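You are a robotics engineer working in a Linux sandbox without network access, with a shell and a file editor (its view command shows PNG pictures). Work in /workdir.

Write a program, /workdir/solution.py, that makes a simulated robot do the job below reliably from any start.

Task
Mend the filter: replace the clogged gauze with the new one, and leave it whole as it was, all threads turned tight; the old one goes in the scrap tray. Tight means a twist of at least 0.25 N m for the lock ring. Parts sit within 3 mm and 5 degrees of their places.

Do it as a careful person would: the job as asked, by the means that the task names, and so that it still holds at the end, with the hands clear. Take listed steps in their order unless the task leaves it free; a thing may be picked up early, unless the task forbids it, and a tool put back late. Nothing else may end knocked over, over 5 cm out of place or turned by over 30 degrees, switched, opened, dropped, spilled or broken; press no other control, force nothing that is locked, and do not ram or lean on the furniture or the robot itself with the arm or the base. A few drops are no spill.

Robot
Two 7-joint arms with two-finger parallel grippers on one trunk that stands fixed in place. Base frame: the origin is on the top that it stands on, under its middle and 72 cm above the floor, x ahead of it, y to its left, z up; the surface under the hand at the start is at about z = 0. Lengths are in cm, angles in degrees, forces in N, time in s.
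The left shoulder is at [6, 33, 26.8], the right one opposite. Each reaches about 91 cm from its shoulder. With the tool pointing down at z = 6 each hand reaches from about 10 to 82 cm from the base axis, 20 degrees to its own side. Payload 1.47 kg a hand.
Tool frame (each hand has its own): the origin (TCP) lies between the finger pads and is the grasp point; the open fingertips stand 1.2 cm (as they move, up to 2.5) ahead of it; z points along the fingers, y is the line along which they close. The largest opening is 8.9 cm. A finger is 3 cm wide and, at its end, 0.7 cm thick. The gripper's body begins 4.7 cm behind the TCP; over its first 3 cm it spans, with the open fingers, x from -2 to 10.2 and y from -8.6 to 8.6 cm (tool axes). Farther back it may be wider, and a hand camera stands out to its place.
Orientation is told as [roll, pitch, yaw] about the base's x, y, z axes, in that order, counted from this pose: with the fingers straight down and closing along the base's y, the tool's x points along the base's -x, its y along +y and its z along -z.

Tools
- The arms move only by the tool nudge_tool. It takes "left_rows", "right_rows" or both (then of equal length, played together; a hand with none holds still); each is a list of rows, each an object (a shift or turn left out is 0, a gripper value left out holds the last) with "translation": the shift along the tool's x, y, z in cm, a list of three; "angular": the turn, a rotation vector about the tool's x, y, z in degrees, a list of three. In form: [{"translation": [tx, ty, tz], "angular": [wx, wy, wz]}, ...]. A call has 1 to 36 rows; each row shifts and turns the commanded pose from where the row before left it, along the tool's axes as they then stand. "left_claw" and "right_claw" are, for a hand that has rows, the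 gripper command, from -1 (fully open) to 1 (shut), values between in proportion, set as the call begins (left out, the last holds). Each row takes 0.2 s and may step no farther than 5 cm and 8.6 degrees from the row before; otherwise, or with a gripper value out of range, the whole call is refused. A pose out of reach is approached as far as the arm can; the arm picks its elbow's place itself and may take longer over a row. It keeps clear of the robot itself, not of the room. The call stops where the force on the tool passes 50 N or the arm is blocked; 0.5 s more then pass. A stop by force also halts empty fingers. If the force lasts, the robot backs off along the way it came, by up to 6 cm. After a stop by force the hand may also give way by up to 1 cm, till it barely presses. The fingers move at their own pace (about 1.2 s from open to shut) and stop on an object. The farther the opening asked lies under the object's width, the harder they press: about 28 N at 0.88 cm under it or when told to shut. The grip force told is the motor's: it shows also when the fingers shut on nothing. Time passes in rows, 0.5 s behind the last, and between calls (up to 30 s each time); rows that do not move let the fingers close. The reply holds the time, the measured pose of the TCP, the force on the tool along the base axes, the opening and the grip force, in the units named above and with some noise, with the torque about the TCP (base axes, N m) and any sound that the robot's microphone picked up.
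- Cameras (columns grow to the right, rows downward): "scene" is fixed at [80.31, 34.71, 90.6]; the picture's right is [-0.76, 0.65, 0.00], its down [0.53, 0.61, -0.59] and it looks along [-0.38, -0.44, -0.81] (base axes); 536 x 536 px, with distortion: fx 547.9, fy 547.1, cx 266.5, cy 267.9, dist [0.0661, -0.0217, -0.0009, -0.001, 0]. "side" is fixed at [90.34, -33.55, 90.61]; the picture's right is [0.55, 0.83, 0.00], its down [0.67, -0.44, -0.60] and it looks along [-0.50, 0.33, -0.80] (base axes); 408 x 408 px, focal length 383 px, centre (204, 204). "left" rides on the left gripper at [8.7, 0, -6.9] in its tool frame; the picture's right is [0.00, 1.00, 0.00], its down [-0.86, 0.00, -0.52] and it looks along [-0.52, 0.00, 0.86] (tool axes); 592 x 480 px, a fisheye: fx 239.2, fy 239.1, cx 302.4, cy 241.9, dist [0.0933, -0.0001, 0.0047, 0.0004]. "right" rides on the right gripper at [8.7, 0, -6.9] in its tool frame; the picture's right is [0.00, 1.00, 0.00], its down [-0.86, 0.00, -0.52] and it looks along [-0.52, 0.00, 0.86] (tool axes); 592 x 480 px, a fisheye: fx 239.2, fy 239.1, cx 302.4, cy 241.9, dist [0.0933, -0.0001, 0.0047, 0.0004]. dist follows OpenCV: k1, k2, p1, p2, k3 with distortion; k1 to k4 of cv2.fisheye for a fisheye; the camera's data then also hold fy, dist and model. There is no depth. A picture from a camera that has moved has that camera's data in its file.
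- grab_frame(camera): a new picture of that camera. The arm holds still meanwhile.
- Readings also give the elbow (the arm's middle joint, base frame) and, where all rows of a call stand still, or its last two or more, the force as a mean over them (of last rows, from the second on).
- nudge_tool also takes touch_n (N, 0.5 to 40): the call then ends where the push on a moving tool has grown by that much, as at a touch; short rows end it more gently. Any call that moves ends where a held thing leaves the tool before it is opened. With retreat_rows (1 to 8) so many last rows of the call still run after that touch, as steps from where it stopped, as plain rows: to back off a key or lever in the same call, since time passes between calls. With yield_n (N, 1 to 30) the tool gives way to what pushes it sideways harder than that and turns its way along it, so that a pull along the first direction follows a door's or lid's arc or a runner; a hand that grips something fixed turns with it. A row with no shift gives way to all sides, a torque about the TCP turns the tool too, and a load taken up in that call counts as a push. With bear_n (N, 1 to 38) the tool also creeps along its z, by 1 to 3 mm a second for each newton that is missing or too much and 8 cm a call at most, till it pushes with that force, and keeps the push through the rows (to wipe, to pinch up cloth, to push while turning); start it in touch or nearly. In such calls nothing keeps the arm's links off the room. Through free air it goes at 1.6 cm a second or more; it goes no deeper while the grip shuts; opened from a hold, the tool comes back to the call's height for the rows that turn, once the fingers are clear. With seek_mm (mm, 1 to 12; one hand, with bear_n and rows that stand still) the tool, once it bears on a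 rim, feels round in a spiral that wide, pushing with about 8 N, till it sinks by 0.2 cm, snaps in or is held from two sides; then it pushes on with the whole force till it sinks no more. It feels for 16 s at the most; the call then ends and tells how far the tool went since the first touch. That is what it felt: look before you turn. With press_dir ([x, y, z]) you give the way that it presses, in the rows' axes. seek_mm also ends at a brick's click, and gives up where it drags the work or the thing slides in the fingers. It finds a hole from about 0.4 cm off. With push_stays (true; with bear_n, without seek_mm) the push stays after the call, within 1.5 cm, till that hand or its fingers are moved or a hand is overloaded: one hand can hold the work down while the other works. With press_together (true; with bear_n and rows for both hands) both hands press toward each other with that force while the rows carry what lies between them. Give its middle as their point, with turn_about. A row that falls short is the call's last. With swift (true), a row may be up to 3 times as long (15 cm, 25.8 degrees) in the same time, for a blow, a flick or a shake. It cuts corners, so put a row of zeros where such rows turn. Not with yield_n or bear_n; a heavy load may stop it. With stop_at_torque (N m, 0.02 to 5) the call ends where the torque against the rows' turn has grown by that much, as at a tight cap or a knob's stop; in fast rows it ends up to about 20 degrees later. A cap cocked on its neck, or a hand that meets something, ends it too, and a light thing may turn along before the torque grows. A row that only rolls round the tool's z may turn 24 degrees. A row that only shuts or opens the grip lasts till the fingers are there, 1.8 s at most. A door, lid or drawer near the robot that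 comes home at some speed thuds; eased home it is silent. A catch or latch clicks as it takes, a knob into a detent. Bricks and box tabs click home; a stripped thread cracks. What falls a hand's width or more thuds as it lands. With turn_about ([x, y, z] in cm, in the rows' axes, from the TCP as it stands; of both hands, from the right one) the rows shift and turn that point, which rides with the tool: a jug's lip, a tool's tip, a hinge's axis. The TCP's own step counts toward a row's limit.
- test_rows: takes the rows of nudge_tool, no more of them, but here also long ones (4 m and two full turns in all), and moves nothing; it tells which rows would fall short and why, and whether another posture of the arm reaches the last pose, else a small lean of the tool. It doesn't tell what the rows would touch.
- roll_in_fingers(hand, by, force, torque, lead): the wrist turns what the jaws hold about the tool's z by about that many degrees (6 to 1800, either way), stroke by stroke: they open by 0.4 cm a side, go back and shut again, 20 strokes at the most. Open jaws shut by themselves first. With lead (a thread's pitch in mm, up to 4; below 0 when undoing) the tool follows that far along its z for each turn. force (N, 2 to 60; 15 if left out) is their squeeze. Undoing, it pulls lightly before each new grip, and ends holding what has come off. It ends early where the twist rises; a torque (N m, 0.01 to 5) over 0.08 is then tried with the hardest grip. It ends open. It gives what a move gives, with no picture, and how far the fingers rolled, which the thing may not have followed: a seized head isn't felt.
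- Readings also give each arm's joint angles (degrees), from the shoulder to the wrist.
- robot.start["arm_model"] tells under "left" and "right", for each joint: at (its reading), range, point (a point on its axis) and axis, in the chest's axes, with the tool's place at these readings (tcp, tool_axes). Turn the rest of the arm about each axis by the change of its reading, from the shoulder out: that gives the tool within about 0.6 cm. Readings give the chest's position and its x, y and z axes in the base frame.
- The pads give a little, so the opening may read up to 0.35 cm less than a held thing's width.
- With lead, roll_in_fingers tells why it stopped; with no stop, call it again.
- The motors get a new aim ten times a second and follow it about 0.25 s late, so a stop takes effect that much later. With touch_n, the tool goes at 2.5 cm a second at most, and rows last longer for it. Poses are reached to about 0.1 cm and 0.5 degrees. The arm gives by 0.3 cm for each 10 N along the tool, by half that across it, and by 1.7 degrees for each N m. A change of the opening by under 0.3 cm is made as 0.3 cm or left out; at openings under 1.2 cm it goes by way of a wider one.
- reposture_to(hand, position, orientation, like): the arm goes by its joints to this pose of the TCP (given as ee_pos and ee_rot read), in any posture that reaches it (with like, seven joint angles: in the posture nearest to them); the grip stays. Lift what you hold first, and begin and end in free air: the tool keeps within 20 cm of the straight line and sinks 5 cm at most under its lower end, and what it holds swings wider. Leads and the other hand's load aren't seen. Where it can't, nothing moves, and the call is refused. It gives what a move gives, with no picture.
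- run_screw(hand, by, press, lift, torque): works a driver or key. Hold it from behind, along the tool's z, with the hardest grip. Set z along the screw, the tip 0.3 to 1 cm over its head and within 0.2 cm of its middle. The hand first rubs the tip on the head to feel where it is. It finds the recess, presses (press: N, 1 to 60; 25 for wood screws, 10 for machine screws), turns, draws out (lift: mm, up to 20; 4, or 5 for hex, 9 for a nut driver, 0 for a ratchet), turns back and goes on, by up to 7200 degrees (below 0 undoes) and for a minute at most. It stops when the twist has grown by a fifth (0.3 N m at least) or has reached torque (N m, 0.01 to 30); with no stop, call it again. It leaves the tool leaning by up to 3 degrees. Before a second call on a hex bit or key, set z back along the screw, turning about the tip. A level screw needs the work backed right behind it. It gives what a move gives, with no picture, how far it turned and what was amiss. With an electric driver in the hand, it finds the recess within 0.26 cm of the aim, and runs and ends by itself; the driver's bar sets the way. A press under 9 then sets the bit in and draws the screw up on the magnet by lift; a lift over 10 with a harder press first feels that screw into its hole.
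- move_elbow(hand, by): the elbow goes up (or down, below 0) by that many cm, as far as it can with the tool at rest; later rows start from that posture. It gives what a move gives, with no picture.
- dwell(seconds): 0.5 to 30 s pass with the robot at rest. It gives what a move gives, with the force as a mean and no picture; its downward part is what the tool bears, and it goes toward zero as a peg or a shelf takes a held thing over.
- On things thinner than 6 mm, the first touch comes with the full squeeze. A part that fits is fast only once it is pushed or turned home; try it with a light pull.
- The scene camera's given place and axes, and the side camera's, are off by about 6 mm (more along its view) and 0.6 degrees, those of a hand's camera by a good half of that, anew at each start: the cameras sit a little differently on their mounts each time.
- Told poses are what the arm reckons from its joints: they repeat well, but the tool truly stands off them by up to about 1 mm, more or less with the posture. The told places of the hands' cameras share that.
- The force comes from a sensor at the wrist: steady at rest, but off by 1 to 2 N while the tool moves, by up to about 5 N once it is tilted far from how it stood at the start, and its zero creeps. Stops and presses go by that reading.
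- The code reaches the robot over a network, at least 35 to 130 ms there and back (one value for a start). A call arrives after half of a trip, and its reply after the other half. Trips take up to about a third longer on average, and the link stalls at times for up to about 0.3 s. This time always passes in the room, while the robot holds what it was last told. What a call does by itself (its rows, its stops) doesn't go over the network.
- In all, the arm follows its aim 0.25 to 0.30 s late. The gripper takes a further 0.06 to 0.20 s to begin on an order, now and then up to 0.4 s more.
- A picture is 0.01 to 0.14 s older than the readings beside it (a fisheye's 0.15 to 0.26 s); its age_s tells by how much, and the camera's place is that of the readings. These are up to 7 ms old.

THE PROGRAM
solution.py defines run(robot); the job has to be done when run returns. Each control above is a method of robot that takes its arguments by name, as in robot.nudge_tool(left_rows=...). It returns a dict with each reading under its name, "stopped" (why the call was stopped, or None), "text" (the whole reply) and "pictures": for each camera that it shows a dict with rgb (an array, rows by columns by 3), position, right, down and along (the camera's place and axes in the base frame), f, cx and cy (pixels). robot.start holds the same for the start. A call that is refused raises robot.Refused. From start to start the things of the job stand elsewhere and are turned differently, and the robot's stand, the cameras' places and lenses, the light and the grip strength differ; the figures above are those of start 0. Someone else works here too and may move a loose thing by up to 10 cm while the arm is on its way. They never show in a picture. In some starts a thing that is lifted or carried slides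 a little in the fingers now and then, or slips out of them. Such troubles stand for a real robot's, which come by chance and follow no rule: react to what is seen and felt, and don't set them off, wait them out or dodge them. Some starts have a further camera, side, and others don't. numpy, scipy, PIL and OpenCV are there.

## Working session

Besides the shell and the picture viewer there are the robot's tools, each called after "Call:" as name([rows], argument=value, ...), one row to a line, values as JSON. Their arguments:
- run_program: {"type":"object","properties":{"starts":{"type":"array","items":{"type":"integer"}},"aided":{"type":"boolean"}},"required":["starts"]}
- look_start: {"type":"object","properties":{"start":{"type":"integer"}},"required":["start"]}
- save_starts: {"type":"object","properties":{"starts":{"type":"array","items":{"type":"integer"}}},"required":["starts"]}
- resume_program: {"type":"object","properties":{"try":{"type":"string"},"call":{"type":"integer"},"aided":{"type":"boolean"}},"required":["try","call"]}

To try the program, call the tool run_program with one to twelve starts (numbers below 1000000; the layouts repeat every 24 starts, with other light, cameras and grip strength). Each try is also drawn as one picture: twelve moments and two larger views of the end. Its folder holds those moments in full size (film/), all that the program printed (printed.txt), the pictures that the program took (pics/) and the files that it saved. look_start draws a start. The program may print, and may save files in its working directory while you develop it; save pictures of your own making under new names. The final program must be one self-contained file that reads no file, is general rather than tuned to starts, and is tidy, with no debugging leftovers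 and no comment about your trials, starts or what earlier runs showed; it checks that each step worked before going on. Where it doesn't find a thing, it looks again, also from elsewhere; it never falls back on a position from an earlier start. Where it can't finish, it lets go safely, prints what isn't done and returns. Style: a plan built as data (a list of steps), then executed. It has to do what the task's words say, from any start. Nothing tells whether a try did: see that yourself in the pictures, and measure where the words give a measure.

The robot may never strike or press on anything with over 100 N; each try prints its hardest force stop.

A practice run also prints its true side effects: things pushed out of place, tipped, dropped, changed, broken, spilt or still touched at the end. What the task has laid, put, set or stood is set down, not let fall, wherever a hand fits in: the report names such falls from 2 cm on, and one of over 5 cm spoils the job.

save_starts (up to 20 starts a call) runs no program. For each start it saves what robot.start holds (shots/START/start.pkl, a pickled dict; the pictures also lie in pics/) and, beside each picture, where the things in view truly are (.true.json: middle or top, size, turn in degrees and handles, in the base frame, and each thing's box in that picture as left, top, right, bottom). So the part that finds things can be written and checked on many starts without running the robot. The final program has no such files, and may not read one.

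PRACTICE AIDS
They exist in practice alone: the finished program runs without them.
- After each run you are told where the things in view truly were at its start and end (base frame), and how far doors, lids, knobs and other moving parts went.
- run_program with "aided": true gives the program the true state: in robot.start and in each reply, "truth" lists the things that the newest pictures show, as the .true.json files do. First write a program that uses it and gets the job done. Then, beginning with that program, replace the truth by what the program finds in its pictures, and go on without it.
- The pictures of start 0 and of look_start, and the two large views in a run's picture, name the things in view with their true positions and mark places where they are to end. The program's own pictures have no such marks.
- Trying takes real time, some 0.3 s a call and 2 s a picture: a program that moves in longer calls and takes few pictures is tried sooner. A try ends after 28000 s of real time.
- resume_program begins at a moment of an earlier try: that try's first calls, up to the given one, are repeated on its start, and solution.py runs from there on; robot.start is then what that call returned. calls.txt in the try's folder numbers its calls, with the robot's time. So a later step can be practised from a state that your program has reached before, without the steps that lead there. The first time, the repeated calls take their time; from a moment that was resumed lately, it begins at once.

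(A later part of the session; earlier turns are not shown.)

```bash
cd /workdir; cat src/1_body.py src/2_room.py
```

```text
"""Replace the clogged gauze of the sludge filter. Lengths are in cm, angles in degrees."""
from collections import namedtuple

import cv2
import numpy as np
from scipy import ndimage, optimize
from scipy.spatial.transform import Rotation

HANDS = ("left", "right")
TOOL_DOWN = np.diag([-1.0, 1.0, -1.0])
UP = np.array([0.0, 0.0, 1.0])


class Trouble(Exception):
    """A step cannot be done."""


# ---------------------------------------------------------------- the robot's body

# Capsules (end, end, radius). Links: of the right arm stretched upright, from its shoulder.
LINK_SHAPES = [
    [((0, 0, -25), (0, 0, -13), 4.8), ((-6, 0, -23), (-6, 0, -23), 3.0)],
    [((0, 0, -9), (0, -1.5, 0), 5.2), ((0, 7.2, 0), (0, 7.2, 0), 5.2)],
    [((0, 7.2, 5.5), (0, 7.2, 11), 5.2), ((0, 0, 11), (0, 0, 16), 4.8)],
    [((0, 0, 20), (1, 2, 27), 4.4), ((5.3, 3, 29.3), (5.3, -2, 29.3), 4.6)],
    [((5.3, -6, 29.3), (-2.5, -6, 38), 4.5), ((-2.5, -1.5, 38), (-2.5, 0, 47), 4.5)],
    [((-2.5, -1, 51), (-2.5, -3.5, 63.5), 3.8)],
    [((-2.5, 1, 63.5), (-10.1, 1, 63.5), 4.2), ((-10.1, 0, 68.5), (-10.1, 0, 68.5), 4.2)],
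]
MAST_SHAPE = [((0, 0, 1.5), (0, 0, 1.5), 5.4), ((-9, 0, 8), (5.5, 0, 8), 3.3),
              ((0, 0, 10), (-15.5, 0, 66), 2.2), ((-15.5, 0, 66), (-15.5, 0, 80), 2.2),
              ((-13.5, -3, 82), (-13.5, 3, 82), 4.5)]


def hand_shape(width):
    """The gripper with its camera in the tool frame, at an opening."""
    shape = [((0, 0, -16), (0, 0, -16), 3.9), ((0, -1.8, -12), (0, 1.8, -12), 3.3),
             ((0, -2.4, -7.6), (0, 2.4, -7.6), 3.1), ((-3.4, 0, -10.5), (-3.4, 0, -10.5), 2.6),
             ((8.6, 0, -7.7), (8.6, 0, -7.7), 2.0), ((5.3, 0, -10.3), (5.3, 0, -10.3), 1.3)]
    for side in (-1, 1):
        knuckle, finger = side * (width / 2 + 2.8), side * (width / 2 + 0.4)
        shape += [((0, knuckle, -5.8), (0, knuckle, -5.8), 1.6), ((0, finger, -3), (0, finger, 1), 1.5)]
    return shape


def balls_of(capsules):
    """Rows (x, y, z, radius) of balls that fill capsules."""
    rows = []
    for a, b, radius in capsules:
        count = int(np.ceil(np.linalg.norm(np.subtract(b, a)) / (1.3 * radius))) + 1
        rows += [(*centre, radius) for centre in np.linspace(a, b, count)]
    return np.array(rows, float).reshape(-1, 4)


def turn(axis, degrees):
    """Rotation matrices about a unit axis, one for each angle."""
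    angle = np.radians(degrees)[..., None, None]
    cross = np.cross(np.eye(3), axis)
    return np.eye(3) + np.sin(angle) * cross + (1 - np.cos(angle)) * (cross @ cross)


def tool_axes(yaw, lean=0.0):
    """The tool's axes with its wrist leaning toward the azimuth yaw (its camera is opposite)."""
    return turn(UP, yaw) @ turn(np.array([0.0, 1.0, 0.0]), lean) @ TOOL_DOWN


def heading(degrees):
    return np.stack([np.cos(np.radians(degrees)), np.sin(np.radians(degrees))], -1)


def between(values, low, high):
    return (values > low) & (values < high)


def wrapped(degrees):
    return (degrees + 180) % 360 - 180


def at_height(xy, z):
    return np.concatenate([xy, np.full(np.shape(xy)[:-1] + (1,), z, float)], axis=-1)


class Arm:
    """Kinematics and shape of one arm; every method takes a batch of postures."""

    def __init__(self, start, hand):
        model = start["arm_model"][hand]
        points, axes = np.array(model["point"], float), np.array(model["axis"], float)
        tcp, tool = np.array(model["tcp"], float), np.array(model["tool_axes"], float).T
        axes /= np.linalg.norm(axes, axis=1, keepdims=True)
        for j, reading in enumerate(model["at"]):
            back, pivot = turn(axes[j], -reading), points[j].copy()
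            points[j:], axes[j:] = (points[j:] - pivot) @ back.T + pivot, axes[j:] @ back.T
            tcp, tool = back @ (tcp - pivot) + pivot, back @ tool
        chest = np.array(start["chest position"], float)
        self.points, self.axes, self.tcp = points + chest, axes, tcp + chest
        self.tool = Rotation.from_matrix(tool).as_matrix()
        self.low, self.high = np.array(model["range"], float).T
        self.fence = (-180.0, 180.0)  # how far the room lets the first joint turn
        self.mirror = np.sign(axes[0, 2])
        self.link_balls = [balls_of(shape) * (1, self.mirror, 1, 1) + (*self.points[0], 0)
                           for shape in LINK_SHAPES]

    def links(self, q):
        """Rotation and shift of the base and of each link from the upright posture."""
        q = np.atleast_2d(q)
        rot, shift = np.empty((len(q), 8, 3, 3)), np.zeros((len(q), 8, 3))
        rot[:, 0] = np.eye(3)
        for j, (axis, pivot) in enumerate(zip(self.axes, self.points)):
            rot[:, j + 1] = rot[:, j] @ turn(axis, q[:, j])
            shift[:, j + 1] = shift[:, j] + (rot[:, j] - rot[:, j + 1]) @ pivot
        return rot, shift

    def pose(self, q):
        rot, shift = self.links(q)
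        return rot[:, 7] @ self.tcp + shift[:, 7], rot[:, 7] @ self.tool

    def solve(self, q, place, axes, rounds=25):
        """Postures that reach a pose from q by the least joint motion, and which of them do."""
        q = np.array(np.atleast_2d(q), float)
        for _ in range(rounds):
            rot, shift = self.links(q)
            tcp, tool = rot[:, 7] @ self.tcp + shift[:, 7], rot[:, 7] @ self.tool
            twist = Rotation.from_matrix(axes @ tool.transpose(0, 2, 1)).as_rotvec()
            error = np.hstack([place - tcp, 30 * twist])
            size = np.linalg.norm(error, axis=1)
            if size.max() < 0.05:
                break
            spin = np.einsum("njab,jb->nja", rot[:, :7], self.axes)
            lever = tcp[:, None] - np.einsum("njab,jb->nja", rot[:, :7], self.points) - shift[:, :7]
            jacobian = np.concatenate([np.cross(spin, lever), 30 * spin], axis=2)
            damping = (0.1 + np.minimum(size, 15))[:, None, None] * np.eye(6)
            error *= (15 / np.maximum(size, 15))[:, None]
            step = jacobian @ np.linalg.solve(jacobian.transpose(0, 2, 1) @ jacobian + damping, error[..., None])
            q = np.clip(q + np.degrees(step[..., 0]), self.low, self.high)
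        return q, size < 0.2

    def random_postures(self, rng, count):
        """Postures with the elbow up and the tool pointing down."""
        q = rng.uniform((-150, -70, -100, 20, 0, 0, -160), (150, 70, 100, 160, 0, 0, 160), (count, 7))
        down = -self.links(q)[0][:, 4, 2]
        q[:, 4] = self.mirror * np.degrees(np.arctan2(down[:, 1], down[:, 0]))
        q[:, 5] = np.degrees(np.arccos(down[:, 2]))
        return q

    def seeds(self, rng, place, axes):
        """For each pose, a random posture that faces it with the hand rolled as it asks."""
        q = self.random_postures(rng, len(axes))
        now, wanted = (self.pose(q)[0] - self.points[0]), place - self.points[0]
        swing = np.arctan2(wanted[..., 1], wanted[..., 0]) - np.arctan2(now[:, 1], now[:, 0])
        q[:, 0] += self.mirror * np.degrees(swing)
        roll = self.pose(q)[1].transpose(0, 2, 1) @ axes
        q[:, 6] += self.mirror * np.degrees(np.arctan2(-roll[:, 0, 1], roll[:, 1, 1]))
        return wrapped(q)

    def strain(self, q):
        """How far, in degrees, postures are twisted out of the upright plane through shoulder and tool."""
        out = self.pose(q)[0] - self.points[0]
        aside = q[:, 0] - self.mirror * np.degrees(np.arctan2(out[:, 1], out[:, 0]))
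        return np.abs(wrapped(aside)) + np.abs(q[:, 2]) + np.abs(q[:, 4])

    def balls(self, q, hand):
        """Centres, radii and link numbers of the arm's balls; hand holds those of the tool frame."""
        rot, shift = self.links(q)
        groups = self.link_balls + [np.c_[hand[:, :3] @ self.tool.T + self.tcp, hand[:, 3]]]
        centres = [g[:, :3] @ rot[:, j].transpose(0, 2, 1) + shift[:, j, None] for j, g in enumerate(groups)]
        numbers = [np.full(len(g), j) for j, g in enumerate(groups)]
        return np.concatenate(centres, axis=1), np.vstack(groups)[:, 3], np.concatenate(numbers)


def gaps(a, a_radii, b, b_radii):
    """Gaps between two sets of balls."""
    squared = (a * a).sum(-1)[..., None] + (b * b).sum(-1)[..., None, :] - 2 * a @ np.swapaxes(b, -1, -2)
    return np.sqrt(np.maximum(squared, 0)) - a_radii[:, None] - b_radii


# ---------------------------------------------------------------- the room and ways through it

TABLE_DEPTH = 70.0
LEAFLET_HALF = 21.0
LEAFLET_SECTION = np.array([(-9.7, 0.0), (5.5, 26.5), (9.7, 0.0)])  # front foot, top, back foot
BOARD_HALF = np.array([9.5, 5.0])
TRAY_HALF = np.array([7.0, 5.5])


def local(points, place):
    """Points in the frame of a place (x, y, turn)."""
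    return (points - (place[0], place[1], 0.0)) @ turn(UP, place[2])


def block_distance(points, place, half, height, rounding=0.0):
    """Distance to an upright block on the table, whose outline may be rounded."""
    p = local(points, place)
    outside = np.maximum(np.abs(p[..., :2]) - half, 0)
    flat = np.maximum(np.hypot(outside[..., 0], outside[..., 1]) - rounding, 0)
    return np.hypot(flat, np.maximum(p[..., 2] - height, 0))


def leaflet_distance(points, place):
    p = local(points, place)
    across, inside = np.inf, p[..., 2] > -1
    for a, b in zip(LEAFLET_SECTION, LEAFLET_SECTION[1:]):
        rel, edge = p[..., 1:] - a, b - a
        share = np.clip(rel @ edge / (edge @ edge), 0, 1)
        across = np.minimum(across, np.linalg.norm(rel - share[..., None] * edge, axis=-1))
        inside &= rel @ (edge[1], -edge[0]) > 0
    return np.hypot(np.where(inside, 0, across), np.maximum(np.abs(p[..., 0]) - LEAFLET_HALF, 0))


class Room:
    """What is known to stand on and around the table."""

    def __init__(self):
        self.table = None  # least and greatest x and y
        self.leaflet = None  # x, y, turn
        self.blocks = {}  # name: list of the arguments of block_distance

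    def things_distance(self, points, ignore=()):
        distance = np.full(points.shape[:-1], np.inf)
        for name, blocks in self.blocks.items():
            if name not in ignore:
                for block in blocks:
                    distance = np.minimum(distance, block_distance(points, *block))
        return distance

    def walls_distance(self, points):
        """Distance to the leaflet, and to the wall along the table's edge behind it."""
        if self.leaflet is None:
            return np.full(points.shape[:-1], np.inf)
        ahead = heading(self.leaflet[2] + 90)[0] > 0
        back, front = self.table[:, 0]
        wall = front - points[..., 0] if ahead else points[..., 0] - min(back, front - TABLE_DEPTH)
        return np.minimum(leaflet_distance(points, self.leaflet), wall + 1.0)

    def hides(self, eye, points):
        """Which points lie behind the leaflet's face."""
        if self.leaflet is None:
            return np.zeros(points.shape[:-1], bool)
        a, b = local(eye, self.leaflet), local(points, self.leaflet)
        foot, slope = LEAFLET_SECTION[0], LEAFLET_SECTION[1] - LEAFLET_SECTION[0]
        before, after = [(p[..., 1:] - foot) @ (slope[1], -slope[0]) for p in (a, b)]
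        hit = a + (b - a) * (before / (before - after + 1e-9))[..., None]
        return ((before * after < 0) & (np.abs(hit[..., 0]) < LEAFLET_HALF + 1)
                & (hit[..., 2] > -1.5) & (hit[..., 2] < LEAFLET_SECTION[1, 1] + 1))


class Space:
    """The postures that are free for one arm while the other stands still.

    near names the things that the hand is meant to come near; without any, it also keeps well over the table."""

    MAST = balls_of(MAST_SHAPE)

    def __init__(self, arm, room, other, hand, near=()):
        self.arm, self.room, self.other, self.hand, self.near = arm, room, other, hand, near

    def slack(self, q):
        """The room to spare in each posture, beyond a margin for each kind of neighbour."""
        q = np.atleast_2d(q)
        centres, radii, links = self.arm.balls(q, self.hand)
        moving, outer, inner = links > 1, links > 4, links < 3
        c, r = centres[:, moving], radii[moving]
        wrist, wrist_radii = centres[:, outer], radii[outer]
        floor = np.full(len(r), 0.5 if self.near else 4.5)
        floor[-len(self.hand):] -= 9 * bool(self.near) * (self.hand[:, 2] > -4)
        spare = [
            (self.room.walls_distance(c) - r - np.where(links[moving] > 2, 2.0, 1.0)).min(1),
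            (self.room.things_distance(c, self.near) - r).min(1) - 0.7,
            (c[..., 2] - r - floor).min(1),
            gaps(c, r, self.MAST[:, :3], self.MAST[:, 3]).min((1, 2)) - 1.2,
            gaps(c, r, self.other[:, :3], self.other[:, 3]).min((1, 2)) - 2.6,
            gaps(wrist, wrist_radii, centres[:, inner], radii[inner]).min((1, 2)) - 2.2,
            (np.minimum(q - self.arm.low, self.arm.high - q).min(1) - 4) / 3,
            np.where(between(q[:, 0], *self.arm.fence), np.inf, -9),
            (q[:, 3] - 12) / 3,  # the elbow is not stretched
            (q[:, 5] - 4) / 3,  # the wrist is not flipped
        ]
        return np.min(spare, axis=0)

    def follow(self, q, poses):
        """Run postures through tool poses as the arm would: the least slack, and the last postures."""
        least = self.slack(q)
        for place, axes in poses:
            q, reached = self.arm.solve(q, place, axes, rounds=8)
            least = np.minimum(least, np.where(reached, self.slack(q), -9))
        return least, q

    def route(self, start, goal, rng, tilt, spare):
        """Postures to pass between two postures with slack to spare and no more than a tilt of the tool, or None."""
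        ends = np.array([start, goal])
        at_ends = self.slack(ends) - 0.3
        upright = min(np.cos(np.radians(tilt)), (-self.arm.pose(ends)[1][:, 2, 2]).min() - 0.01)

        def free(a, b):
            q = np.linspace(a, b, int(np.abs(b - a).max() / 3) + 2)
            away = np.abs(q[:, None, :6] - ends[:, :6]).max(2)
            needed = np.minimum((at_ends + 0.06 * away).min(1), spare)
            return (self.slack(q) >= needed).all() and (-self.arm.pose(q)[1][:, 2, 2] >= upright).all()

        if free(start, goal):
            return [goal]
        samples = self.arm.random_postures(rng, 1200)
        samples = samples[self.slack(samples) > spare]
        trees = [[(start,)], [(goal,)]]
        for count, sample in enumerate(samples):
            grown, other = trees[count % 2], trees[1 - count % 2]
            branch = min(grown, key=lambda b: np.linalg.norm(b[-1][:4] - sample[:4]))
            step = sample - branch[-1]
            node = branch[-1] + step * min(1, rng.uniform(15, 60) / np.abs(step[:4]).max())
            if not free(branch[-1], node):
                continue
            grown.append(branch + (node,))
            mate = min(other, key=lambda b: np.linalg.norm(b[-1][:4] - node[:4]))
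            if free(node, mate[-1]):
                path = grown[-1] + mate[::-1]
                return straightened(list(path[::-1] if count % 2 else path), free, rng)[1:]
        return None


def straightened(path, free, rng):
    """Cut the corners of a path where the way is free."""
    for _ in range(25):
        i, j = sorted(rng.choice(len(path) - 1, 2, replace=False))
        a, b = [path[k] + rng.random() * (path[k + 1] - path[k]) for k in (i, j)]
        if free(a, b):
            path = path[:i + 1] + [a, b] + path[j + 1:]
    short = [path.pop(0)]
    while path:
        far = next((k for k in range(len(path) - 1, 0, -1) if free(short[-1], path[k])), 0)
        short.append(path[far])
        path = path[far + 1:]
    return short
```

```bash
cd /workdir; cat src/3_sight.py
```

```text
# ---------------------------------------------------------------- seeing

# Colours as tests on log(green / red), log(green / blue) and log(green), all less the table's.
COLOURS = {
    "table": lambda a, b, v: (a + b > -0.1) & between(a, -0.08, 0.2) & between(b, -0.12, 0.3) & (v > -1.2),
    "other": lambda a, b, v: ~COLOURS["table"](a, b, v),
    "red": lambda a, b, v: (a < -0.85) & (b < 0.45) & (v > -2.2),
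    "blue": lambda a, b, v: (a > 0.25) & (b < -0.45) & (v > -1.6),
    "wood": lambda a, b, v: between(a, -0.5, -0.22) & (b > 0.1) & (v > -1.5),
    "white": lambda a, b, v: between(a, -0.2, -0.03) & between(b, -0.3, -0.08) & (v > -0.1),
    "steel": lambda a, b, v: (between(a, -0.18, 0.03) & between(b, -0.35, -0.07) & (v < 0.15)
                              | (v < -1.1) & (np.abs(a) < 0.3) & between(b, -0.4, 0.2)),
}


def mounted(told, mount):
    """A camera's told place and axes, corrected by a shift and a turn in its own frame."""
    eye, axes = told
    return eye + axes @ mount[:3], axes @ Rotation.from_rotvec(mount[3:], degrees=True).as_matrix()


class View:
    """A picture with its camera; balls are those of the robot, which may hide things."""

    def __init__(self, picture, balls, mount):
        axes = np.column_stack([picture[k] for k in ("right", "down", "along")])
        self.told = np.array(picture["position"], float), Rotation.from_matrix(axes).as_matrix()
        self.eye, self.axes = mounted(self.told, mount)
        self.focal = np.array([picture["f"], picture.get("fy", picture["f"])], float)
        self.centre = np.array([picture["cx"], picture["cy"]], float)
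        self.fisheye = picture.get("model") == "fisheye"
        self.dist = np.r_[picture.get("dist", []), np.zeros(5)]
        self.rgb = np.asarray(picture["rgb"], np.float32)
        self.widest = 1.6 if self.fisheye else np.arctan(0.6 * np.hypot(*self.rgb.shape[:2]) / self.focal[0])
        log = np.log(cv2.GaussianBlur(self.rgb, (0, 0), 0.8) + 6)
        tone = np.dstack([log[..., 1] - log[..., 0], log[..., 1] - log[..., 2], log[..., 1]])
        green = (tone.min(2) > 0) & between(tone[..., 0] + tone[..., 1], 0.2, 0.5) & (tone[..., 2] > 4.2)
        self.tone = tone - (np.median(tone[green], axis=0) if green.sum() > 500 else np.float32((0.11, 0.19, 5.1)))
        self.depth = self.depth_of(balls)
        self.shades = np.log(self.rgb + 25)

    def bent(self, angle):
        """Distance from the picture's centre, in focal lengths, of a ray at an angle to the axis."""
        k = self.dist
        if self.fisheye:
            return angle * np.polyval([k[3], k[2], k[1], k[0], 1], angle ** 2)
        slope = np.tan(np.minimum(angle, self.widest))
        return slope * np.polyval([k[4], k[1], k[0], 1], slope ** 2)

    def pixels(self, points):
        p = (points - self.eye) @ self.axes
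        off = np.hypot(p[..., 0], p[..., 1]) + 1e-9
        scale = self.bent(np.arctan2(off, p[..., 2])) / off
        return (p[..., :2] * scale[..., None] * self.focal + self.centre).astype(np.float32)

    def depth_of(self, balls):
        """How far each fourth pixel sees before it meets the robot; 0 outside a fisheye's circle."""
        rows, columns = np.mgrid[1.5:self.rgb.shape[0]:4, 1.5:self.rgb.shape[1]:4]
        flat = (np.dstack([columns, rows]) - self.centre) / self.focal
        off = np.linalg.norm(flat, axis=2) + 1e-9
        angles = np.linspace(0, self.widest, 200)
        angle = np.interp(off, self.bent(angles), angles)
        rays = np.dstack([flat * (np.sin(angle) / off)[..., None], np.cos(angle)]) @ self.axes.T
        centres = balls[:, :3] - self.eye
        range2 = (centres ** 2).sum(1)
        apart = range2 > (balls[:, 3] + 1.5) ** 2
        along = rays @ centres[apart].T
        met = (along > 0) & (range2[apart] - along ** 2 < (balls[apart, 3] + 0.4) ** 2)
        depth = np.where(met, along - balls[apart, 3], 1e3).min(2, initial=1e3)
        return np.where(self.fisheye & (off > 1.15), 0, depth).astype(np.float32)

    def sees(self, points):
        """Which points of a grid are in the picture and not behind the robot."""
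        depth = cv2.remap(self.depth, (self.pixels(points) - 1.5) / 4, None, cv2.INTER_NEAREST)
        return depth > np.linalg.norm(points - self.eye, axis=-1)

    def shows(self, colour, points):
        """How far the picture has a colour where it shows the points of a grid."""
        mask = COLOURS[colour](*np.moveaxis(self.tone, 2, 0)).astype(np.float32)
        return cv2.remap(mask, self.pixels(points), None, cv2.INTER_LINEAR)

    def edge_strength(self, points, tangents, blur):
        """How clearly the picture has an edge along the tangent at each point of a grid, up to 1."""
        at = self.pixels(points)
        along = self.pixels(points + 0.05 * tangents) - at
        along *= blur / (np.linalg.norm(along, axis=-1, keepdims=True) + 1e-9)
        shades = cv2.GaussianBlur(self.shades, (0, 0), 0.8 * blur)
        strengths = []
        for way in (along[..., ::-1] * np.float32((1, -1)), along):
            before, after = [cv2.remap(shades, at + side * way, None, cv2.INTER_CUBIC) for side in (-1, 1)]
            change = np.linalg.norm(after - before, axis=-1)
            strengths.append(change / (change + 0.2))
        return strengths[0] - strengths[1]


def grid(low, high, step, z=0.0):
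    x, y = np.meshgrid(np.arange(low[0], high[0], step), np.arange(low[1], high[1], step), indexing="ij")
    return np.dstack([x, y, np.full_like(x, z)])


def find_table(views):
    """The least and greatest x and y of the green top that the robot stands on."""
    points = grid((-80.0, -120.0), (110.0, 120.0), 1.0)
    votes = [(v.shows("table", points) > 0.5, v.sees(points) & (np.linalg.norm(points - v.eye, axis=2) < 2 * v.eye[2]))
             for v in views]
    green = sum(g & s for g, s in votes) > 0.3 * sum(s for _, s in votes)
    labels, _ = ndimage.label(ndimage.binary_opening(green, np.ones((3, 3))))
    sizes = np.bincount(labels[np.linalg.norm(points, axis=2) < 45], minlength=labels.max() + 1)
    sizes[0] = 0
    top = points[sizes[labels] > 0.1 * sizes.max()][:, :2]
    return np.percentile(top, (0.3, 99.7), axis=0)


def find_leaflet(views, table):
    """The leaflet's place (x, y, turn) whose outline best covers what hides the table, or None."""
    points = grid(table[0], table[1], 1.0)
    green = [v.shows("table", points) * v.sees(points) for v in views]
    evidence = [(v.sees(points) - 2.5 * g).astype(np.float32) for v, g in zip(views, green)]
    corners = np.array([(x, *yz) for x in (-LEAFLET_HALF, LEAFLET_HALF) for yz in LEAFLET_SECTION])

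    def fit(place):
        solid, total = corners @ turn(UP, place[2]).T + (place[0], place[1], 0), 0.0
        for view, weights in zip(views, evidence):
            stretch = view.eye[2] / np.maximum(view.eye[2] - solid[:, 2:], 2)
            cast = (view.eye + (solid - view.eye) * stretch)[:, :2] - table[0]
            outline = cv2.convexHull(np.round(cast[:, ::-1] * 16).astype(np.int32))
            total += weights[cv2.fillConvexPoly(np.zeros(weights.shape, np.uint8), outline, 1, shift=4) > 0].sum()
        return total

    bare, tries = np.max(green, axis=0), []
    for angle in np.arange(0.0, 180.0, 12.0):
        foot = block_distance(grid((-24.0, -24.0), (25.0, 25.0), 1.0), (0, 0, angle), (LEAFLET_HALF, 9.0), 1) == 0
        share = cv2.filter2D(np.pad(bare, 24, constant_values=1), -1, foot / foot.sum())[24:-24, 24:-24]
        tries += [(x, y, angle + flip) for x, y, _ in points[::3, ::3][share[::3, ::3] < 0.2] for flip in (0, 180)]
    if not tries:
        return None
    fits = []
    for place in sorted(tries, key=fit)[-6:]:
        simplex = np.vstack([place, place + np.diag([2.0, 2.0, 6.0])])
        fits.append(optimize.minimize(lambda p: -fit(p), place, method="Nelder-Mead",
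                                      options={"initial_simplex": simplex, "xatol": 0.1, "fatol": 2}))
    best = min(fits, key=lambda f: f.fun)
    return best.x if -best.fun > 700 else None


def match(views, room, points, step, slices, angle=0.0):
    """For each grid point, how well the views show a thing there, up to 1.

    A slice is (colour, height, half sizes, rounding): a level outline that has the colour inside
    and lacks it in a band around."""
    offsets = grid((-12.0, -12.0), (12.01, 12.01), step)
    total, weight = 0.0, 0.0
    for view in views:
        score, known = 0.0, 1.0
        for colour, z, half, rounding in slices:
            apart = block_distance(offsets, (0, 0, angle), half, 1, rounding)
            inner, band = [k / k.sum() for k in (apart == 0, between(apart, 0.6, 2.0))]
            level = points + z * UP
            seen = (view.sees(level) & ~room.hides(view.eye, level)).astype(np.float32)
            shown = view.shows(colour, level) * seen
            share = cv2.filter2D(seen, -1, inner)
            score += (cv2.filter2D(shown, -1, inner) / np.maximum(share, 0.3) - cv2.filter2D(shown, -1, band))
            known *= share
        trust = known * np.minimum(1, view.focal[0] / np.linalg.norm(points - view.eye, axis=2) / 6)
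        total, weight = total + trust * score / len(slices), weight + trust
    return total / (weight + 0.3)


def find_thing(views, room, slices, low, high, ignore=()):
    """The best match (x, y, turn) in an area where nothing else is known to stand, and its score."""
    step = 0.5 if max(np.max(s[2]) + s[3] for s in slices) < 4 else 1.0
    points = grid(np.maximum(low, room.table[0]), np.minimum(high, room.table[1]), step)
    vacant = (room.things_distance(points, ignore) > 0.5) & (room.walls_distance(points) > 1)
    best = (-1.0, None)
    for angle in np.arange(0.0, 180.0, 10.0) if step == 1 else (0.0,):
        score = np.where(vacant, match(views, room, points, step, slices, angle), -1)
        peak = np.unravel_index(score.argmax(), score.shape)
        if score[peak] > best[0]:
            best = (score[peak], np.array([*points[peak][:2], angle]))
    return best


def find_turn(views, room, slices, xy):
    """How a thing that stands at a known spot is turned."""
    points = grid(xy - 13, xy + 13.5, 1.0)
    return max(np.arange(0.0, 180.0, 5.0), key=lambda angle: match(views, room, points, 1.0, slices, angle)[13, 13])


def fit_mount(sightings):
    """The camera mount under which (view, point) pairs of one spot agree best, and the spots that they give."""
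    def spots(mount):
        found = []
        for view, point in sightings:
            eye, axes = mounted(view.told, mount)
            ray = axes @ view.axes.T @ (point - view.eye)
            found.append((eye + ray * (point[2] - eye[2]) / ray[2])[:2])
        return np.array(found)

    def misfit(mount):
        found = spots(mount)
        return np.r_[(found - found.mean(0)).ravel() / 0.04, mount / (0.25, 0.25, 0.45, 0.35, 0.35, 0.35)]

    mount = optimize.least_squares(misfit, np.zeros(6)).x
    return mount, spots(mount)


# Round things as cylinders (radius, top, bottom), from the middle of their top; a hole's rim has no length.
SHAPES = {
    "knob": [(1.06, 0, -1.75)],
    "canister": [(0.56, 0, 0), (2.13, -0.1, -6.6)],
    "baffle": [(1.02, 0, 0), (1.51, 0, -1.05)],
    "gauze": [(1.17, 0, 0), (1.42, 0, -5.6)],
    "stand": [(0.6, 0, 0), (2.4, 0, -3.0)],
    "cup": [(1.58, 0, 0)],
}


def outline(shape, eye):
    """Points and tangents of the edges of a shape that an eye sees, all in the shape's frame."""
    facing, distance = np.degrees(np.arctan2(eye[1], eye[0])), np.hypot(eye[0], eye[1])
    edges = []
    for radius, top, bottom in shape:
        half = np.degrees(np.arccos(min(radius / distance, 1)))
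        edges += [(angle, radius, top, 1) for angle in np.arange(0, 360, 6)]
        if bottom < top and half > 0:
            edges += [(facing + angle, radius, bottom, 1) for angle in np.arange(-half, half, 9)]
            edges += [(facing + side * half, radius, z, 0) for side in (-1, 1) for z in np.arange(bottom, top, 0.3)]
    angle, radius, z, rim = np.array(edges, float).T
    points = np.c_[radius[:, None] * heading(angle), z]
    tangents = np.c_[rim[:, None] * heading(angle + 90), 1 - rim]
    rays = points + np.linspace(0.01, 0.6, 60)[:, None, None] * (eye - points)
    hidden = sum(between(rays[..., 2], bottom, top) & (np.hypot(rays[..., 0], rays[..., 1]) < radius - 0.02)
                 for radius, top, bottom in shape).any(0)
    return points[~hidden], tangents[~hidden]


def fit_outline(view, shape, top, reach):
    """Shift an upright shape level till it fits the picture; returns the middle of its top and the fit, up to 1."""
    for span, step, blur in ((reach, 0.12, 1.6), (0.36, 0.06, 1.0), (0.1, 0.02, 0.8)):
        tops = top + grid((-span, -span), (span + 1e-6, span + 1e-6), step).reshape(-1, 3)
        points, tangents = outline(shape, view.eye - top)
        scores = view.edge_strength(tops[:, None] + points, tangents, blur).mean(1)
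        top = tops[scores.argmax()]
    return top, scores.max()


def find_round(view, shape, xy, z, reach):
    """Where the top of an upright round thing is, at a height and near a spot, or None."""
    top, score = fit_outline(view, SHAPES[shape], at_height(xy, z), reach)
    return top[:2] if score > 0.27 else None


LOOKS = {
    "filter": [("red", 16.5, 0, 1.1), ("blue", 8.0, 0, 3.0)],
    "board": [("other", 1.2, BOARD_HALF - 0.3, 0)],
    "stand": [("wood", 2.8, 0, 2.2), ("wood", 0.6, 0, 2.2)],
    "tray": [("white", 1.5, TRAY_HALF - 0.3, 0)],
    "new gauze": [("steel", z, 0, 1.3) for z in (0.8, 3.0, 5.3)],
    "canister": [("blue", 1.2, 0, 3.0), ("steel", 7.6, 0, 2.0)],
    "flow baffle": [("white", 1.5, 0, 1.5)],
}
```

```bash
cd /workdir; cat src/4_drive.py; cat dev/aid.py dev/x0.py dev/build.sh dev/common.py
```

```text
# ---------------------------------------------------------------- moving

# script gives, for an array of options, the tool's poses from the work backward to where it begins;
# shape is the hand's meanwhile, near names what it is meant to come near, liking favours options.
Work = namedtuple("Work", "hand script options shape near liking", defaults=((), 0.0))
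Stance = namedtuple("Stance", "score slack option posture")
YAWS = np.arange(-180.0, 180.0, 15.0)


def other_hand(hand):
    return HANDS[1 - HANDS.index(hand)]


class Driver:
    """The robot, with its last readings, its commanded poses and what it knows of the room."""

    def __init__(self, robot):
        self.robot, self.reply, self.room = robot, robot.start, Room()
        self.rng = np.random.default_rng(0)
        self.arms = {hand: Arm(robot.start, hand) for hand in HANDS}
        self.aim = {hand: self.pose(hand) for hand in HANDS}
        self.load = {hand: [] for hand in HANDS}  # capsules of what each hand holds
        self.mounts = {}  # how each hand's camera is off
        self.homes, self.parked = {}, set()

    def read(self, hand, name):
        return np.array(self.reply[f"{hand}_{name}"], float)

    def posture(self, hand):
        return self.read(hand, "joint angles")

    def pose(self, hand):
        rotation = Rotation.from_euler("xyz", self.read(hand, "ee_rot"), degrees=True)
        return self.read(hand, "ee_pos"), rotation.as_matrix() @ TOOL_DOWN

    def hand_balls(self, hand):
        return balls_of(hand_shape(self.read(hand, "width")) + self.load[hand])

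    def balls(self, hand, posture=None):
        centres, radii, _ = self.arms[hand].balls(self.posture(hand) if posture is None else posture,
                                                  self.hand_balls(hand))
        return np.c_[centres[0], radii]

    def look(self, camera):
        self.rest()
        return self.view(camera, self.robot.grab_frame(camera=camera)["pictures"][camera])

    def view(self, camera, picture):
        balls = np.vstack([Space.MAST] + [self.balls(hand) for hand in HANDS])
        return View(picture, balls, self.mounts.get(camera, np.zeros(6)))

    def rest(self):
        self.reply = self.robot.dwell(seconds=0.5)

    def nudge(self, hand, rows, **options):
        """Play rows; returns why they were stopped, if they were."""
        self.reply = self.robot.nudge_tool(**{f"{hand}_rows": rows}, **options)
        return self.reply["stopped"]

    def grip(self, hand, width):
        """Drive the fingers to an opening; returns the opening that they reach."""
        self.nudge(hand, [{}, {}], **{f"{hand}_claw": float(np.clip(1 - width / 4.45, -1, 1))})
        return self.read(hand, "width")

    def move(self, hand, place, axes, step=3.0, turn_step=8.0, **options):
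        """Go straight to a pose, in rows of at most step and turn_step; returns why it stopped short."""
        start, now = self.aim[hand]
        twist = Rotation.from_matrix(now.T @ axes).as_rotvec()
        count = int(max(np.linalg.norm(place - start) / step, np.degrees(np.linalg.norm(twist)) / turn_step)) + 1
        rows = []
        for _ in range(count):
            rows.append({"translation": (now.T @ (place - start) / count).tolist(),
                         "angular": (np.degrees(twist) / count).tolist()})
            now = now @ Rotation.from_rotvec(twist / count).as_matrix()
        self.aim[hand] = (place, axes)
        for first in range(0, count, 36):
            stopped = self.nudge(hand, rows[first:first + 36], **options)
            if stopped:
                self.aim[hand] = self.pose(hand)
                return stopped
        return None

    def settle(self, hand, place, axes, within=0.05):
        """Go to a pose in free air and take out what is left of the error."""
        for _ in range(5):
            stopped = self.move(hand, place, axes)
            self.rest()
            self.aim[hand] = at, now = self.pose(hand)
            if stopped or np.abs(at - place).max() < within and np.abs(now - axes).max() < 0.012:
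                break
        if np.linalg.norm(at - place) > 0.5:
            raise Trouble(f"the {hand} hand does not get to {place.round(1)}")

    def roll(self, hand, yaw, **options):
        """Turn a tool that points down by an angle about the upright; returns why it stopped short."""
        count = int(abs(yaw) / 12) + 1
        stopped = self.nudge(hand, [{"angular": [0, 0, -yaw / count]}] * count, **options)
        self.aim[hand] = self.pose(hand)
        return stopped

    def fence_in(self):
        """Find how far each shoulder can turn before it meets the leaflet."""
        for hand, arm in self.arms.items():
            now, swings = self.posture(hand)[0], np.arange(-180.0, 181.0, 2.0)
            centres, radii, links = arm.balls(np.outer(swings, np.eye(7)[0]), self.hand_balls(hand))
            clearance = (self.room.walls_distance(centres) - radii)[:, links == 1].min(1)
            blocked = swings[clearance < min(1.0, np.interp(now, swings, clearance) - 0.3)]
            arm.fence = blocked[blocked < now].max(initial=-180), blocked[blocked > now].min(initial=180)

    def choose_homes(self, xy):
        """Choose the postures to rest in: the hands high up, turned outward and away from the work at a spot."""
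        q = np.array([(first, 15, third, 100, 0, 65, 0)
                      for first in range(-160, 110, 10) for third in range(-135, 91, 15)], float)
        for hand, arm in self.arms.items():
            shape = balls_of(hand_shape(8.9))
            centres, radii, _ = arm.balls(q, shape)
            away = (np.linalg.norm(centres[..., :2] - xy, axis=2) - radii).min(1)
            slack = Space(arm, self.room, Space.MAST, shape).slack(q)
            awkward = np.abs(q[:, 0] + q[:, 2] + 80) / 30 + np.abs(q[:, 2]) / 100
            self.homes[hand] = q[np.argmax(np.minimum(slack, 4) + np.minimum(away, 11) - awkward)]

    def park(self, hand):
        if hand not in self.parked:
            if not self.travel(hand, self.homes[hand]):
                raise Trouble(f"the {hand} arm finds no way aside")
            self.parked.add(hand)

    def space(self, work):
        idle = other_hand(work.hand)
        return Space(self.arms[work.hand], self.room, self.balls(idle, self.homes[idle]), balls_of(work.shape), work.near)

    def stance(self, work, seed=0):
        """The option and the posture to begin in that give most room for a work with least strain."""
        arm, space, repeats = self.arms[work.hand], self.space(work), 300 // len(work.options) + 4
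        options = np.concatenate([work.options] * repeats)
        liking = np.tile(np.broadcast_to(work.liking, len(work.options)), repeats)
        poses = [(np.broadcast_to(place, (len(options), 3)), axes) for place, axes in work.script(options)]
        first, reached = arm.solve(arm.seeds(np.random.default_rng(seed), *poses[0]), *poses[0])
        slack = np.where(reached, space.slack(first), -9)
        kept = np.argsort(-slack)[:max(np.sum(slack > -1), 1)]
        least, q = space.follow(first[kept], [(place[kept], axes[kept]) for place, axes in poses[1:]])
        least = np.minimum(least, slack[kept])
        effort = np.abs(q - self.posture(work.hand)) @ (1, 1, 1, 1, 1, 1, 0.4)
        score = (np.minimum(least, 2.5) + 2 * np.minimum(least - 0.5, 0) + liking[kept]
                 - 0.001 * effort - 0.005 * arm.strain(q))
        best = score.argmax()
        return Stance(score[best], least[best], options[kept[best]], q[best])

    def slack_ahead(self, work, option):
        """The least room for a work from the posture that the arm is in."""
        poses = work.script(np.array([option]))[::-1]
        return self.space(work).follow(self.posture(work.hand)[None], poses)[0][0]

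    def take(self, work):
        """Bring a hand to where a work begins, with the other one parked; returns the option chosen."""
        self.park(other_hand(work.hand))
        for _ in range(2):
            for seed in (0, *self.rng.integers(1, 10 ** 6, 2)):
                stance = self.stance(work, seed)
                if (stance.slack > -0.5 and self.travel(work.hand, stance.posture)
                        and self.slack_ahead(work, stance.option) > min(stance.slack, 0.5) - 0.6):
                    return stance.option
        raise Trouble(f"the {work.hand} arm has no room to work")

    def travel(self, hand, goal):
        """Go through free air to the tool pose of a posture; tells whether the arm got there."""
        arm = self.arms[hand]
        self.parked.discard(hand)
        for spare in (1.5, 1.5, 0.8, 0.3):
            space = Space(arm, self.room, self.balls(other_hand(hand)), self.hand_balls(hand))
            way = space.route(self.posture(hand), goal, self.rng, 40 if self.load[hand] else 60, spare)
            if way is not None:
                all(self.swing(hand, posture) for posture in way)
            place, axes = arm.pose(goal)
            if np.abs(self.pose(hand)[0] - place).max() < 1 and np.abs(self.pose(hand)[1] - axes).max() < 0.05:
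                return True
        return False

    def swing(self, hand, goal):
        """Go straight by the joints, in short swings; tells whether the arm kept to that way."""
        arm, start = self.arms[hand], self.posture(hand)
        for q in np.linspace(start, goal, int(np.abs(goal - start)[:6].max() / 45) + 2)[1:]:
            place, axes = arm.pose(q)
            angles = Rotation.from_matrix(axes[0] @ TOOL_DOWN).as_euler("xyz", degrees=True)
            try:
                self.reply = self.robot.reposture_to(hand=hand, position=place[0].tolist(),
                                                     orientation=angles.tolist(), like=q.tolist())
            except self.robot.Refused:
                return False
            self.aim[hand] = self.pose(hand)
            if self.reply["stopped"] or np.abs(self.balls(hand) - self.balls(hand, q)).max() > 6:
                return False
        return True


# ---- development aids
import pickle, time, traceback, sys, zlib
np.set_printoptions(precision=2, suppress=True, linewidth=200)
SHOTS = []
LOG = open('log.txt', 'w')
NAMES = {'knob':['magnet rod'],'canister':['filter canister'],'baffle':['flow baffle'],'gauze':['gauze','clogged gauze'],'stand':['magnet stand'],'cup':[]}
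TRUE = {'magnet rod':'magnet rod','canister':'filter canister','flow baffle':'flow baffle','clogged gauze':'clogged gauze','new gauze':'gauze'}
def log(*w): print(*w, file=LOG, flush=True)
class Spy:
    def __init__(s, robot):
        s.r=robot; s.start=robot.start; s.Refused=robot.Refused; s.n=0; s.truth=robot.start.get('truth'); s.t=0; s.seen={}
    def __getattr__(s, name):
        def call(**kw):
            s.n+=1
            try: r=getattr(s.r,name)(**kw)
            except s.r.Refused as e:
                log('   #%d REFUSED'%s.n,name,str(e)[:150]); raise
            s.t=r.get('t',s.t)
            if name=='grab_frame':
                s.truth=r.get('truth'); s.pic=r['pictures'][kw['camera']]
                for t in things(s):
                    if 'centre' in t and t['name'] in ('gauze','magnet stand','scrap tray','leaflet') and t['centre'][2]<3.2:
                        o=s.seen.get(t['name'])
                        if o is not None and np.linalg.norm(np.subtract(o,t['centre']))>0.6: log('   #%d MOVED'%s.n,t['name'],o,t['centre']); print('MOVED',t['name'],o,t['centre'],'call',s.n)
                        s.seen[t['name']]=t['centre']
            extra=[l for l in r['text'].split('\n') if l and not l.startswith(('t:','left_','right_','chest','left joints','right joints','head pan'))]
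            if name!='grab_frame' and extra and not (('touch_n' in kw and 'changed by as much' in extra[0] or 'torque grew' in extra[0]) and len(extra)==1):
                log('   #%d'%s.n,name,' | '.join(extra)[:300])
            if name=='reposture_to':
                e=np.array(r[kw['hand']+'_joint angles'])-kw['like']
                if np.abs(e).max()>15: log('   #%d posture off'%s.n,np.round(kw['like']),e.round())
            return r
        return call
def things(spy):
    T=spy.truth or []
    return T.get('things',T) if isinstance(T,dict) else T
def small(pic):
    p=dict(pic); p['jpg']=cv2.imencode('.png',np.asarray(p.pop('rgb'),np.uint8))[1]; return p
Job.log=lambda s,*w: log('#%d t%.0f'%(s.drv.robot.n,s.drv.robot.t),*w)
AXIS=[]; HOLD={}
_measure=Job.measure
def measure(s,view,place):
    xy=s.places[place][:2]; shape,z=s.mouth(place); spy=s.drv.robot
    found=_measure(s,view,place)
    c=[np.r_[t['centre'][:2],t['foot_top_z'][1],t['tilt']] for t in things(spy) if t['name'] in NAMES.get(shape,['scrap tray'] if place=='tray' else [])]
    if shape=='cup' and AXIS: c=[np.r_[AXIS[0],z,0]]
    true=min(c,key=lambda p:np.linalg.norm(p[:3]-np.r_[xy,z])) if c else None
    if shape=='knob' and not AXIS and true is not None: AXIS.append(true[:2])
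    SHOTS[-1].update(kind='measure',place=place,shape=shape,xy=xy,top=z,true=true,found=found)
    score=fit_outline(view,SHAPES[shape],at_height(xy if found is None else found,z),0.3)[1] if shape else 0
    s.log('measure',place,shape,'expected',xy,z,'true',true,'error',None if found is None or true is None else found-true[:2],'found',found,'score %.2f'%score)
    return found
Job.measure=measure
def inhand(drv,hand):
    hold=HOLD.get(hand)
    if not hold or not drv.load[hand]: return
    p,R=drv.pose(hand)
    for t in things(drv.robot):
        if t['name']==TRUE[hold.part.name]:
            up=tool_axes(0.0,hold.lean)[2]
            off=R.T@(np.array(t['centre'])-p)-(hold.top-up*t['size'][2]/2)
            SHOTS[-1].update(hold=tuple(hold[:1])+(tuple(hold.part),)+tuple(hold[2:]),off=off,tilt=t['tilt'])
            w='inhand',hold.part.name,'lean',hold.lean,'off',off,'tilt',t['tilt'],'width',drv.read(hand,'width')
            log('#%d'%drv.robot.n,*w)
            if np.abs(off).max()>0.33 or t['tilt']>2: print('SLID',*w,'call',drv.robot.n)
_pick=Job.pick
def pick(s,hold):
    s.log('hold',hold.hand,hold.part.name,hold.lean); HOLD[hold.hand]=hold
    _pick(s,hold); s.drv.look(hold.hand)
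Job.pick=pick
_take=Driver.take
def take(s,work):
    o=_take(s,work); log('   took',work.hand,'option',o,'slack %.1f'%s.slack_ahead(work,o),s.posture(work.hand).round(),'strain %.0f'%s.arms[work.hand].strain(s.posture(work.hand)[None])[0]); return o
Driver.take=take
_survey=Job.survey
def survey(s):
    _survey(s); s.log('survey',s.room.table.ravel(),s.room.leaflet,s.places)
_cal=Job.calibrate
def calibrate(s):
    _cal(s); s.log('mounts',s.drv.mounts,s.places['filter'])
PLAN=[p._replace(action={_survey:survey,_cal:calibrate}.get(p.action,p.action)) for p in PLAN]
_fm=fit_mount
def fit_mount(sg):
    r=_fm(sg); log('   leftover %.2f of %d'%(np.ptp(r[1],axis=0).max(),len(sg))); return r
_look=Driver.look
def look(s,camera):
    v=_look(s,camera)
    SHOTS.append(dict(kind='any',camera=camera,pic=small(s.robot.pic),truth=things(s.robot),n=s.robot.n,mount=s.mounts.get(camera),pose=s.pose(camera) if camera in HANDS else None,balls=np.vstack([Space.MAST]+[s.balls(h) for h in HANDS])))
    if camera in HANDS: inhand(s,camera)
    return v
Driver.look=look
_run=run
def run(robot):
    spy=Spy(robot); t0=time.process_time()
    try: _run(spy)
    except Exception: traceback.print_exc(file=sys.stdout)
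    print('calls',spy.n,'t %.0f'%spy.t,'cpu %.0f'%(time.process_time()-t0))
    pickle.dump(SHOTS,open('shots.pkl','wb'))

np.set_printoptions(precision=2, suppress=True, linewidth=220)
def things(r):
    T=r.get('truth') or []
    return T.get('things',T) if isinstance(T,dict) else T
def true(robot,cam,name):
    for t in things(robot.grab_frame(camera=cam)):
        if t['name']==name: return t
def tz(d,h,xy):
    lever,force=(d.pose(h)[0][:2]-xy)/100,d.read(h,'contact_force')
    return d.read(h,'torque')[2]+lever[0]*force[1]-lever[1]*force[0]
def az(d,h):
    a=d.pose(h)[1]; return np.degrees(np.arctan2(-a[0,1],a[1,1]))
cd /workdir; cat src/[1-9]*.py $1 > solution.py; python3 -m pyflakes solution.py 2>/dev/null; python3 -c "import ast;ast.parse(open('solution.py').read())"
import sys,pickle,time,glob,os,json
import numpy as np, cv2
exec(''.join(open('/workdir/src/'+f).read() for f in ('1_body.py','2_room.py','3_sight.py')))
np.set_printoptions(precision=2,suppress=True,linewidth=200)
def sheet(ims,c,out='view/a.png'):
    ims=list(ims)
    while len(ims)%c: ims.append(np.zeros_like(ims[0]))
    cv2.imwrite(out,np.vstack([np.hstack(ims[i:i+c]) for i in range(0,len(ims),c)]))
def shots(r): return pickle.load(open(r+'/shots.pkl','rb'))
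```

```bash
cd /workdir; ls runs | tail -40; ls runs/034_start24; grep -n -A14 "STEP set the flow baffle aside" runs/034_start24/log.txt | cut -c1-260; sed -n 170,205p runs/034_start24/calls.txt | cut -c1-220
```

```text
014_start0
015_start0
016_start0
017_start0
018_start0
019_start21
020_start4
021_start4
022_start0
023_start0
024_start1
024_start11
024_start12
024_start14
024_start3
024_start4
024_start5
024_start7
025_start1
026_start1
027_start14
028_start1
029_start14
030_start11
031_start1
031_start11
032_start11
033_start11
034_start24
034_start26
034_start27
034_start28
034_start29
034_start31
034_start33
034_start36
034_start38
034_start39
034_start41
034_start45
calls.txt
film
film.png
log.txt
pics
printed.txt
shots.pkl
solution.py
52:#175 t320 STEP set the flow baffle aside
53-#175 t320 hold right flow baffle 0.0
54-   took right option 0.0 slack 5.5 [  25.  -10.    0.  128.    0.   62. -155.] strain 1
55-#179 t326 measure filter baffle expected [ 41.03 -15.05] 13.9 true [ 41.  -15.   13.9   0. ] error [ 0.07 -0.09] found [ 41.07 -15.09] score 0.46
56-#199 inhand flow baffle lean 0.0 off [ 0.15 -0.06  0.01] tilt 1 width 3.15
57-   #200 reposture_to heard: thud
58-   took right option 0.0 slack 4.0 [  34.   28.   -0.   99.   -0.   53. -146.] strain 1
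59-#202 inhand flow baffle lean 0.0 off [ 0.14 -0.08  0.08] tilt 1 width 3.15
60-#202 t359 measure flow baffle None expected [52. -1.] 0.0 true None error None found [52. -1.] score 0.00
61-#208 t367 put flow baffle [0. 0.] short 0.07
62-   took right option 0.0 slack 4.0 [  34.   28.   -0.   99.    0.   52. -147.] strain 1
63-#214 t374 measure flow baffle baffle expected [52. -1.] 1.8 true [51.9 -1.1  1.8  0. ] error [ 0.12 -0.02] found [52.02 -1.12] score 0.49
64-#214 t374 STEP put the clogged gauze in the scrap tray
65-#214 t374 hold right clogged gauze 0.0
66-   took right option 0.0 slack 5.7 [  28.  -10.   -3.  129.   -0.   60. -154.] strain 6
170 314.3 s nudge_tool
171 316.6 s nudge_tool
172 317.7 s nudge_tool
173 319.0 s reposture_to
174 320.2 s dwell
175 320.3 s grab_frame
176 322.2 s nudge_tool
177 324.6 s reposture_to
178 325.7 s dwell
179 325.9 s grab_frame
180 327.6 s nudge_tool
181 328.7 s nudge_tool
182 329.8 s dwell
183 331.3 s nudge_tool
184 332.2 s nudge_tool
185 333.3 s dwell
186 334.2 s nudge_tool
187 335.3 s dwell
188 336.2 s nudge_tool
189 337.3 s dwell
190 338.3 s nudge_tool
191 339.4 s dwell
192 340.3 s nudge_tool
193 341.5 s dwell
194 343.7 s nudge_tool
195 346.8 s nudge_tool
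196 350.3 s nudge_tool
197 353.5 s nudge_tool
198 354.7 s dwell
199 354.8 s grab_frame
200 357.8 s reposture_to
201 359.0 s dwell
202 359.1 s grab_frame
203 360.9 s nudge_tool
204 362.3 s nudge_tool
205 363.4 s dwell
```

```bash
cd /workdir; cat start0/pics/000_scene.true.json 2>/dev/null | head -150; ls shots/0 shots/0/pics
```

```text
shots/0:
pics
start.pkl

shots/0/pics:
000_left.json
000_left.png
000_left.true.json
000_right.json
000_right.png
000_right.true.json
000_scene.json
000_scene.png
000_scene.true.json
000_side.json
000_side.png
000_side.true.json
```

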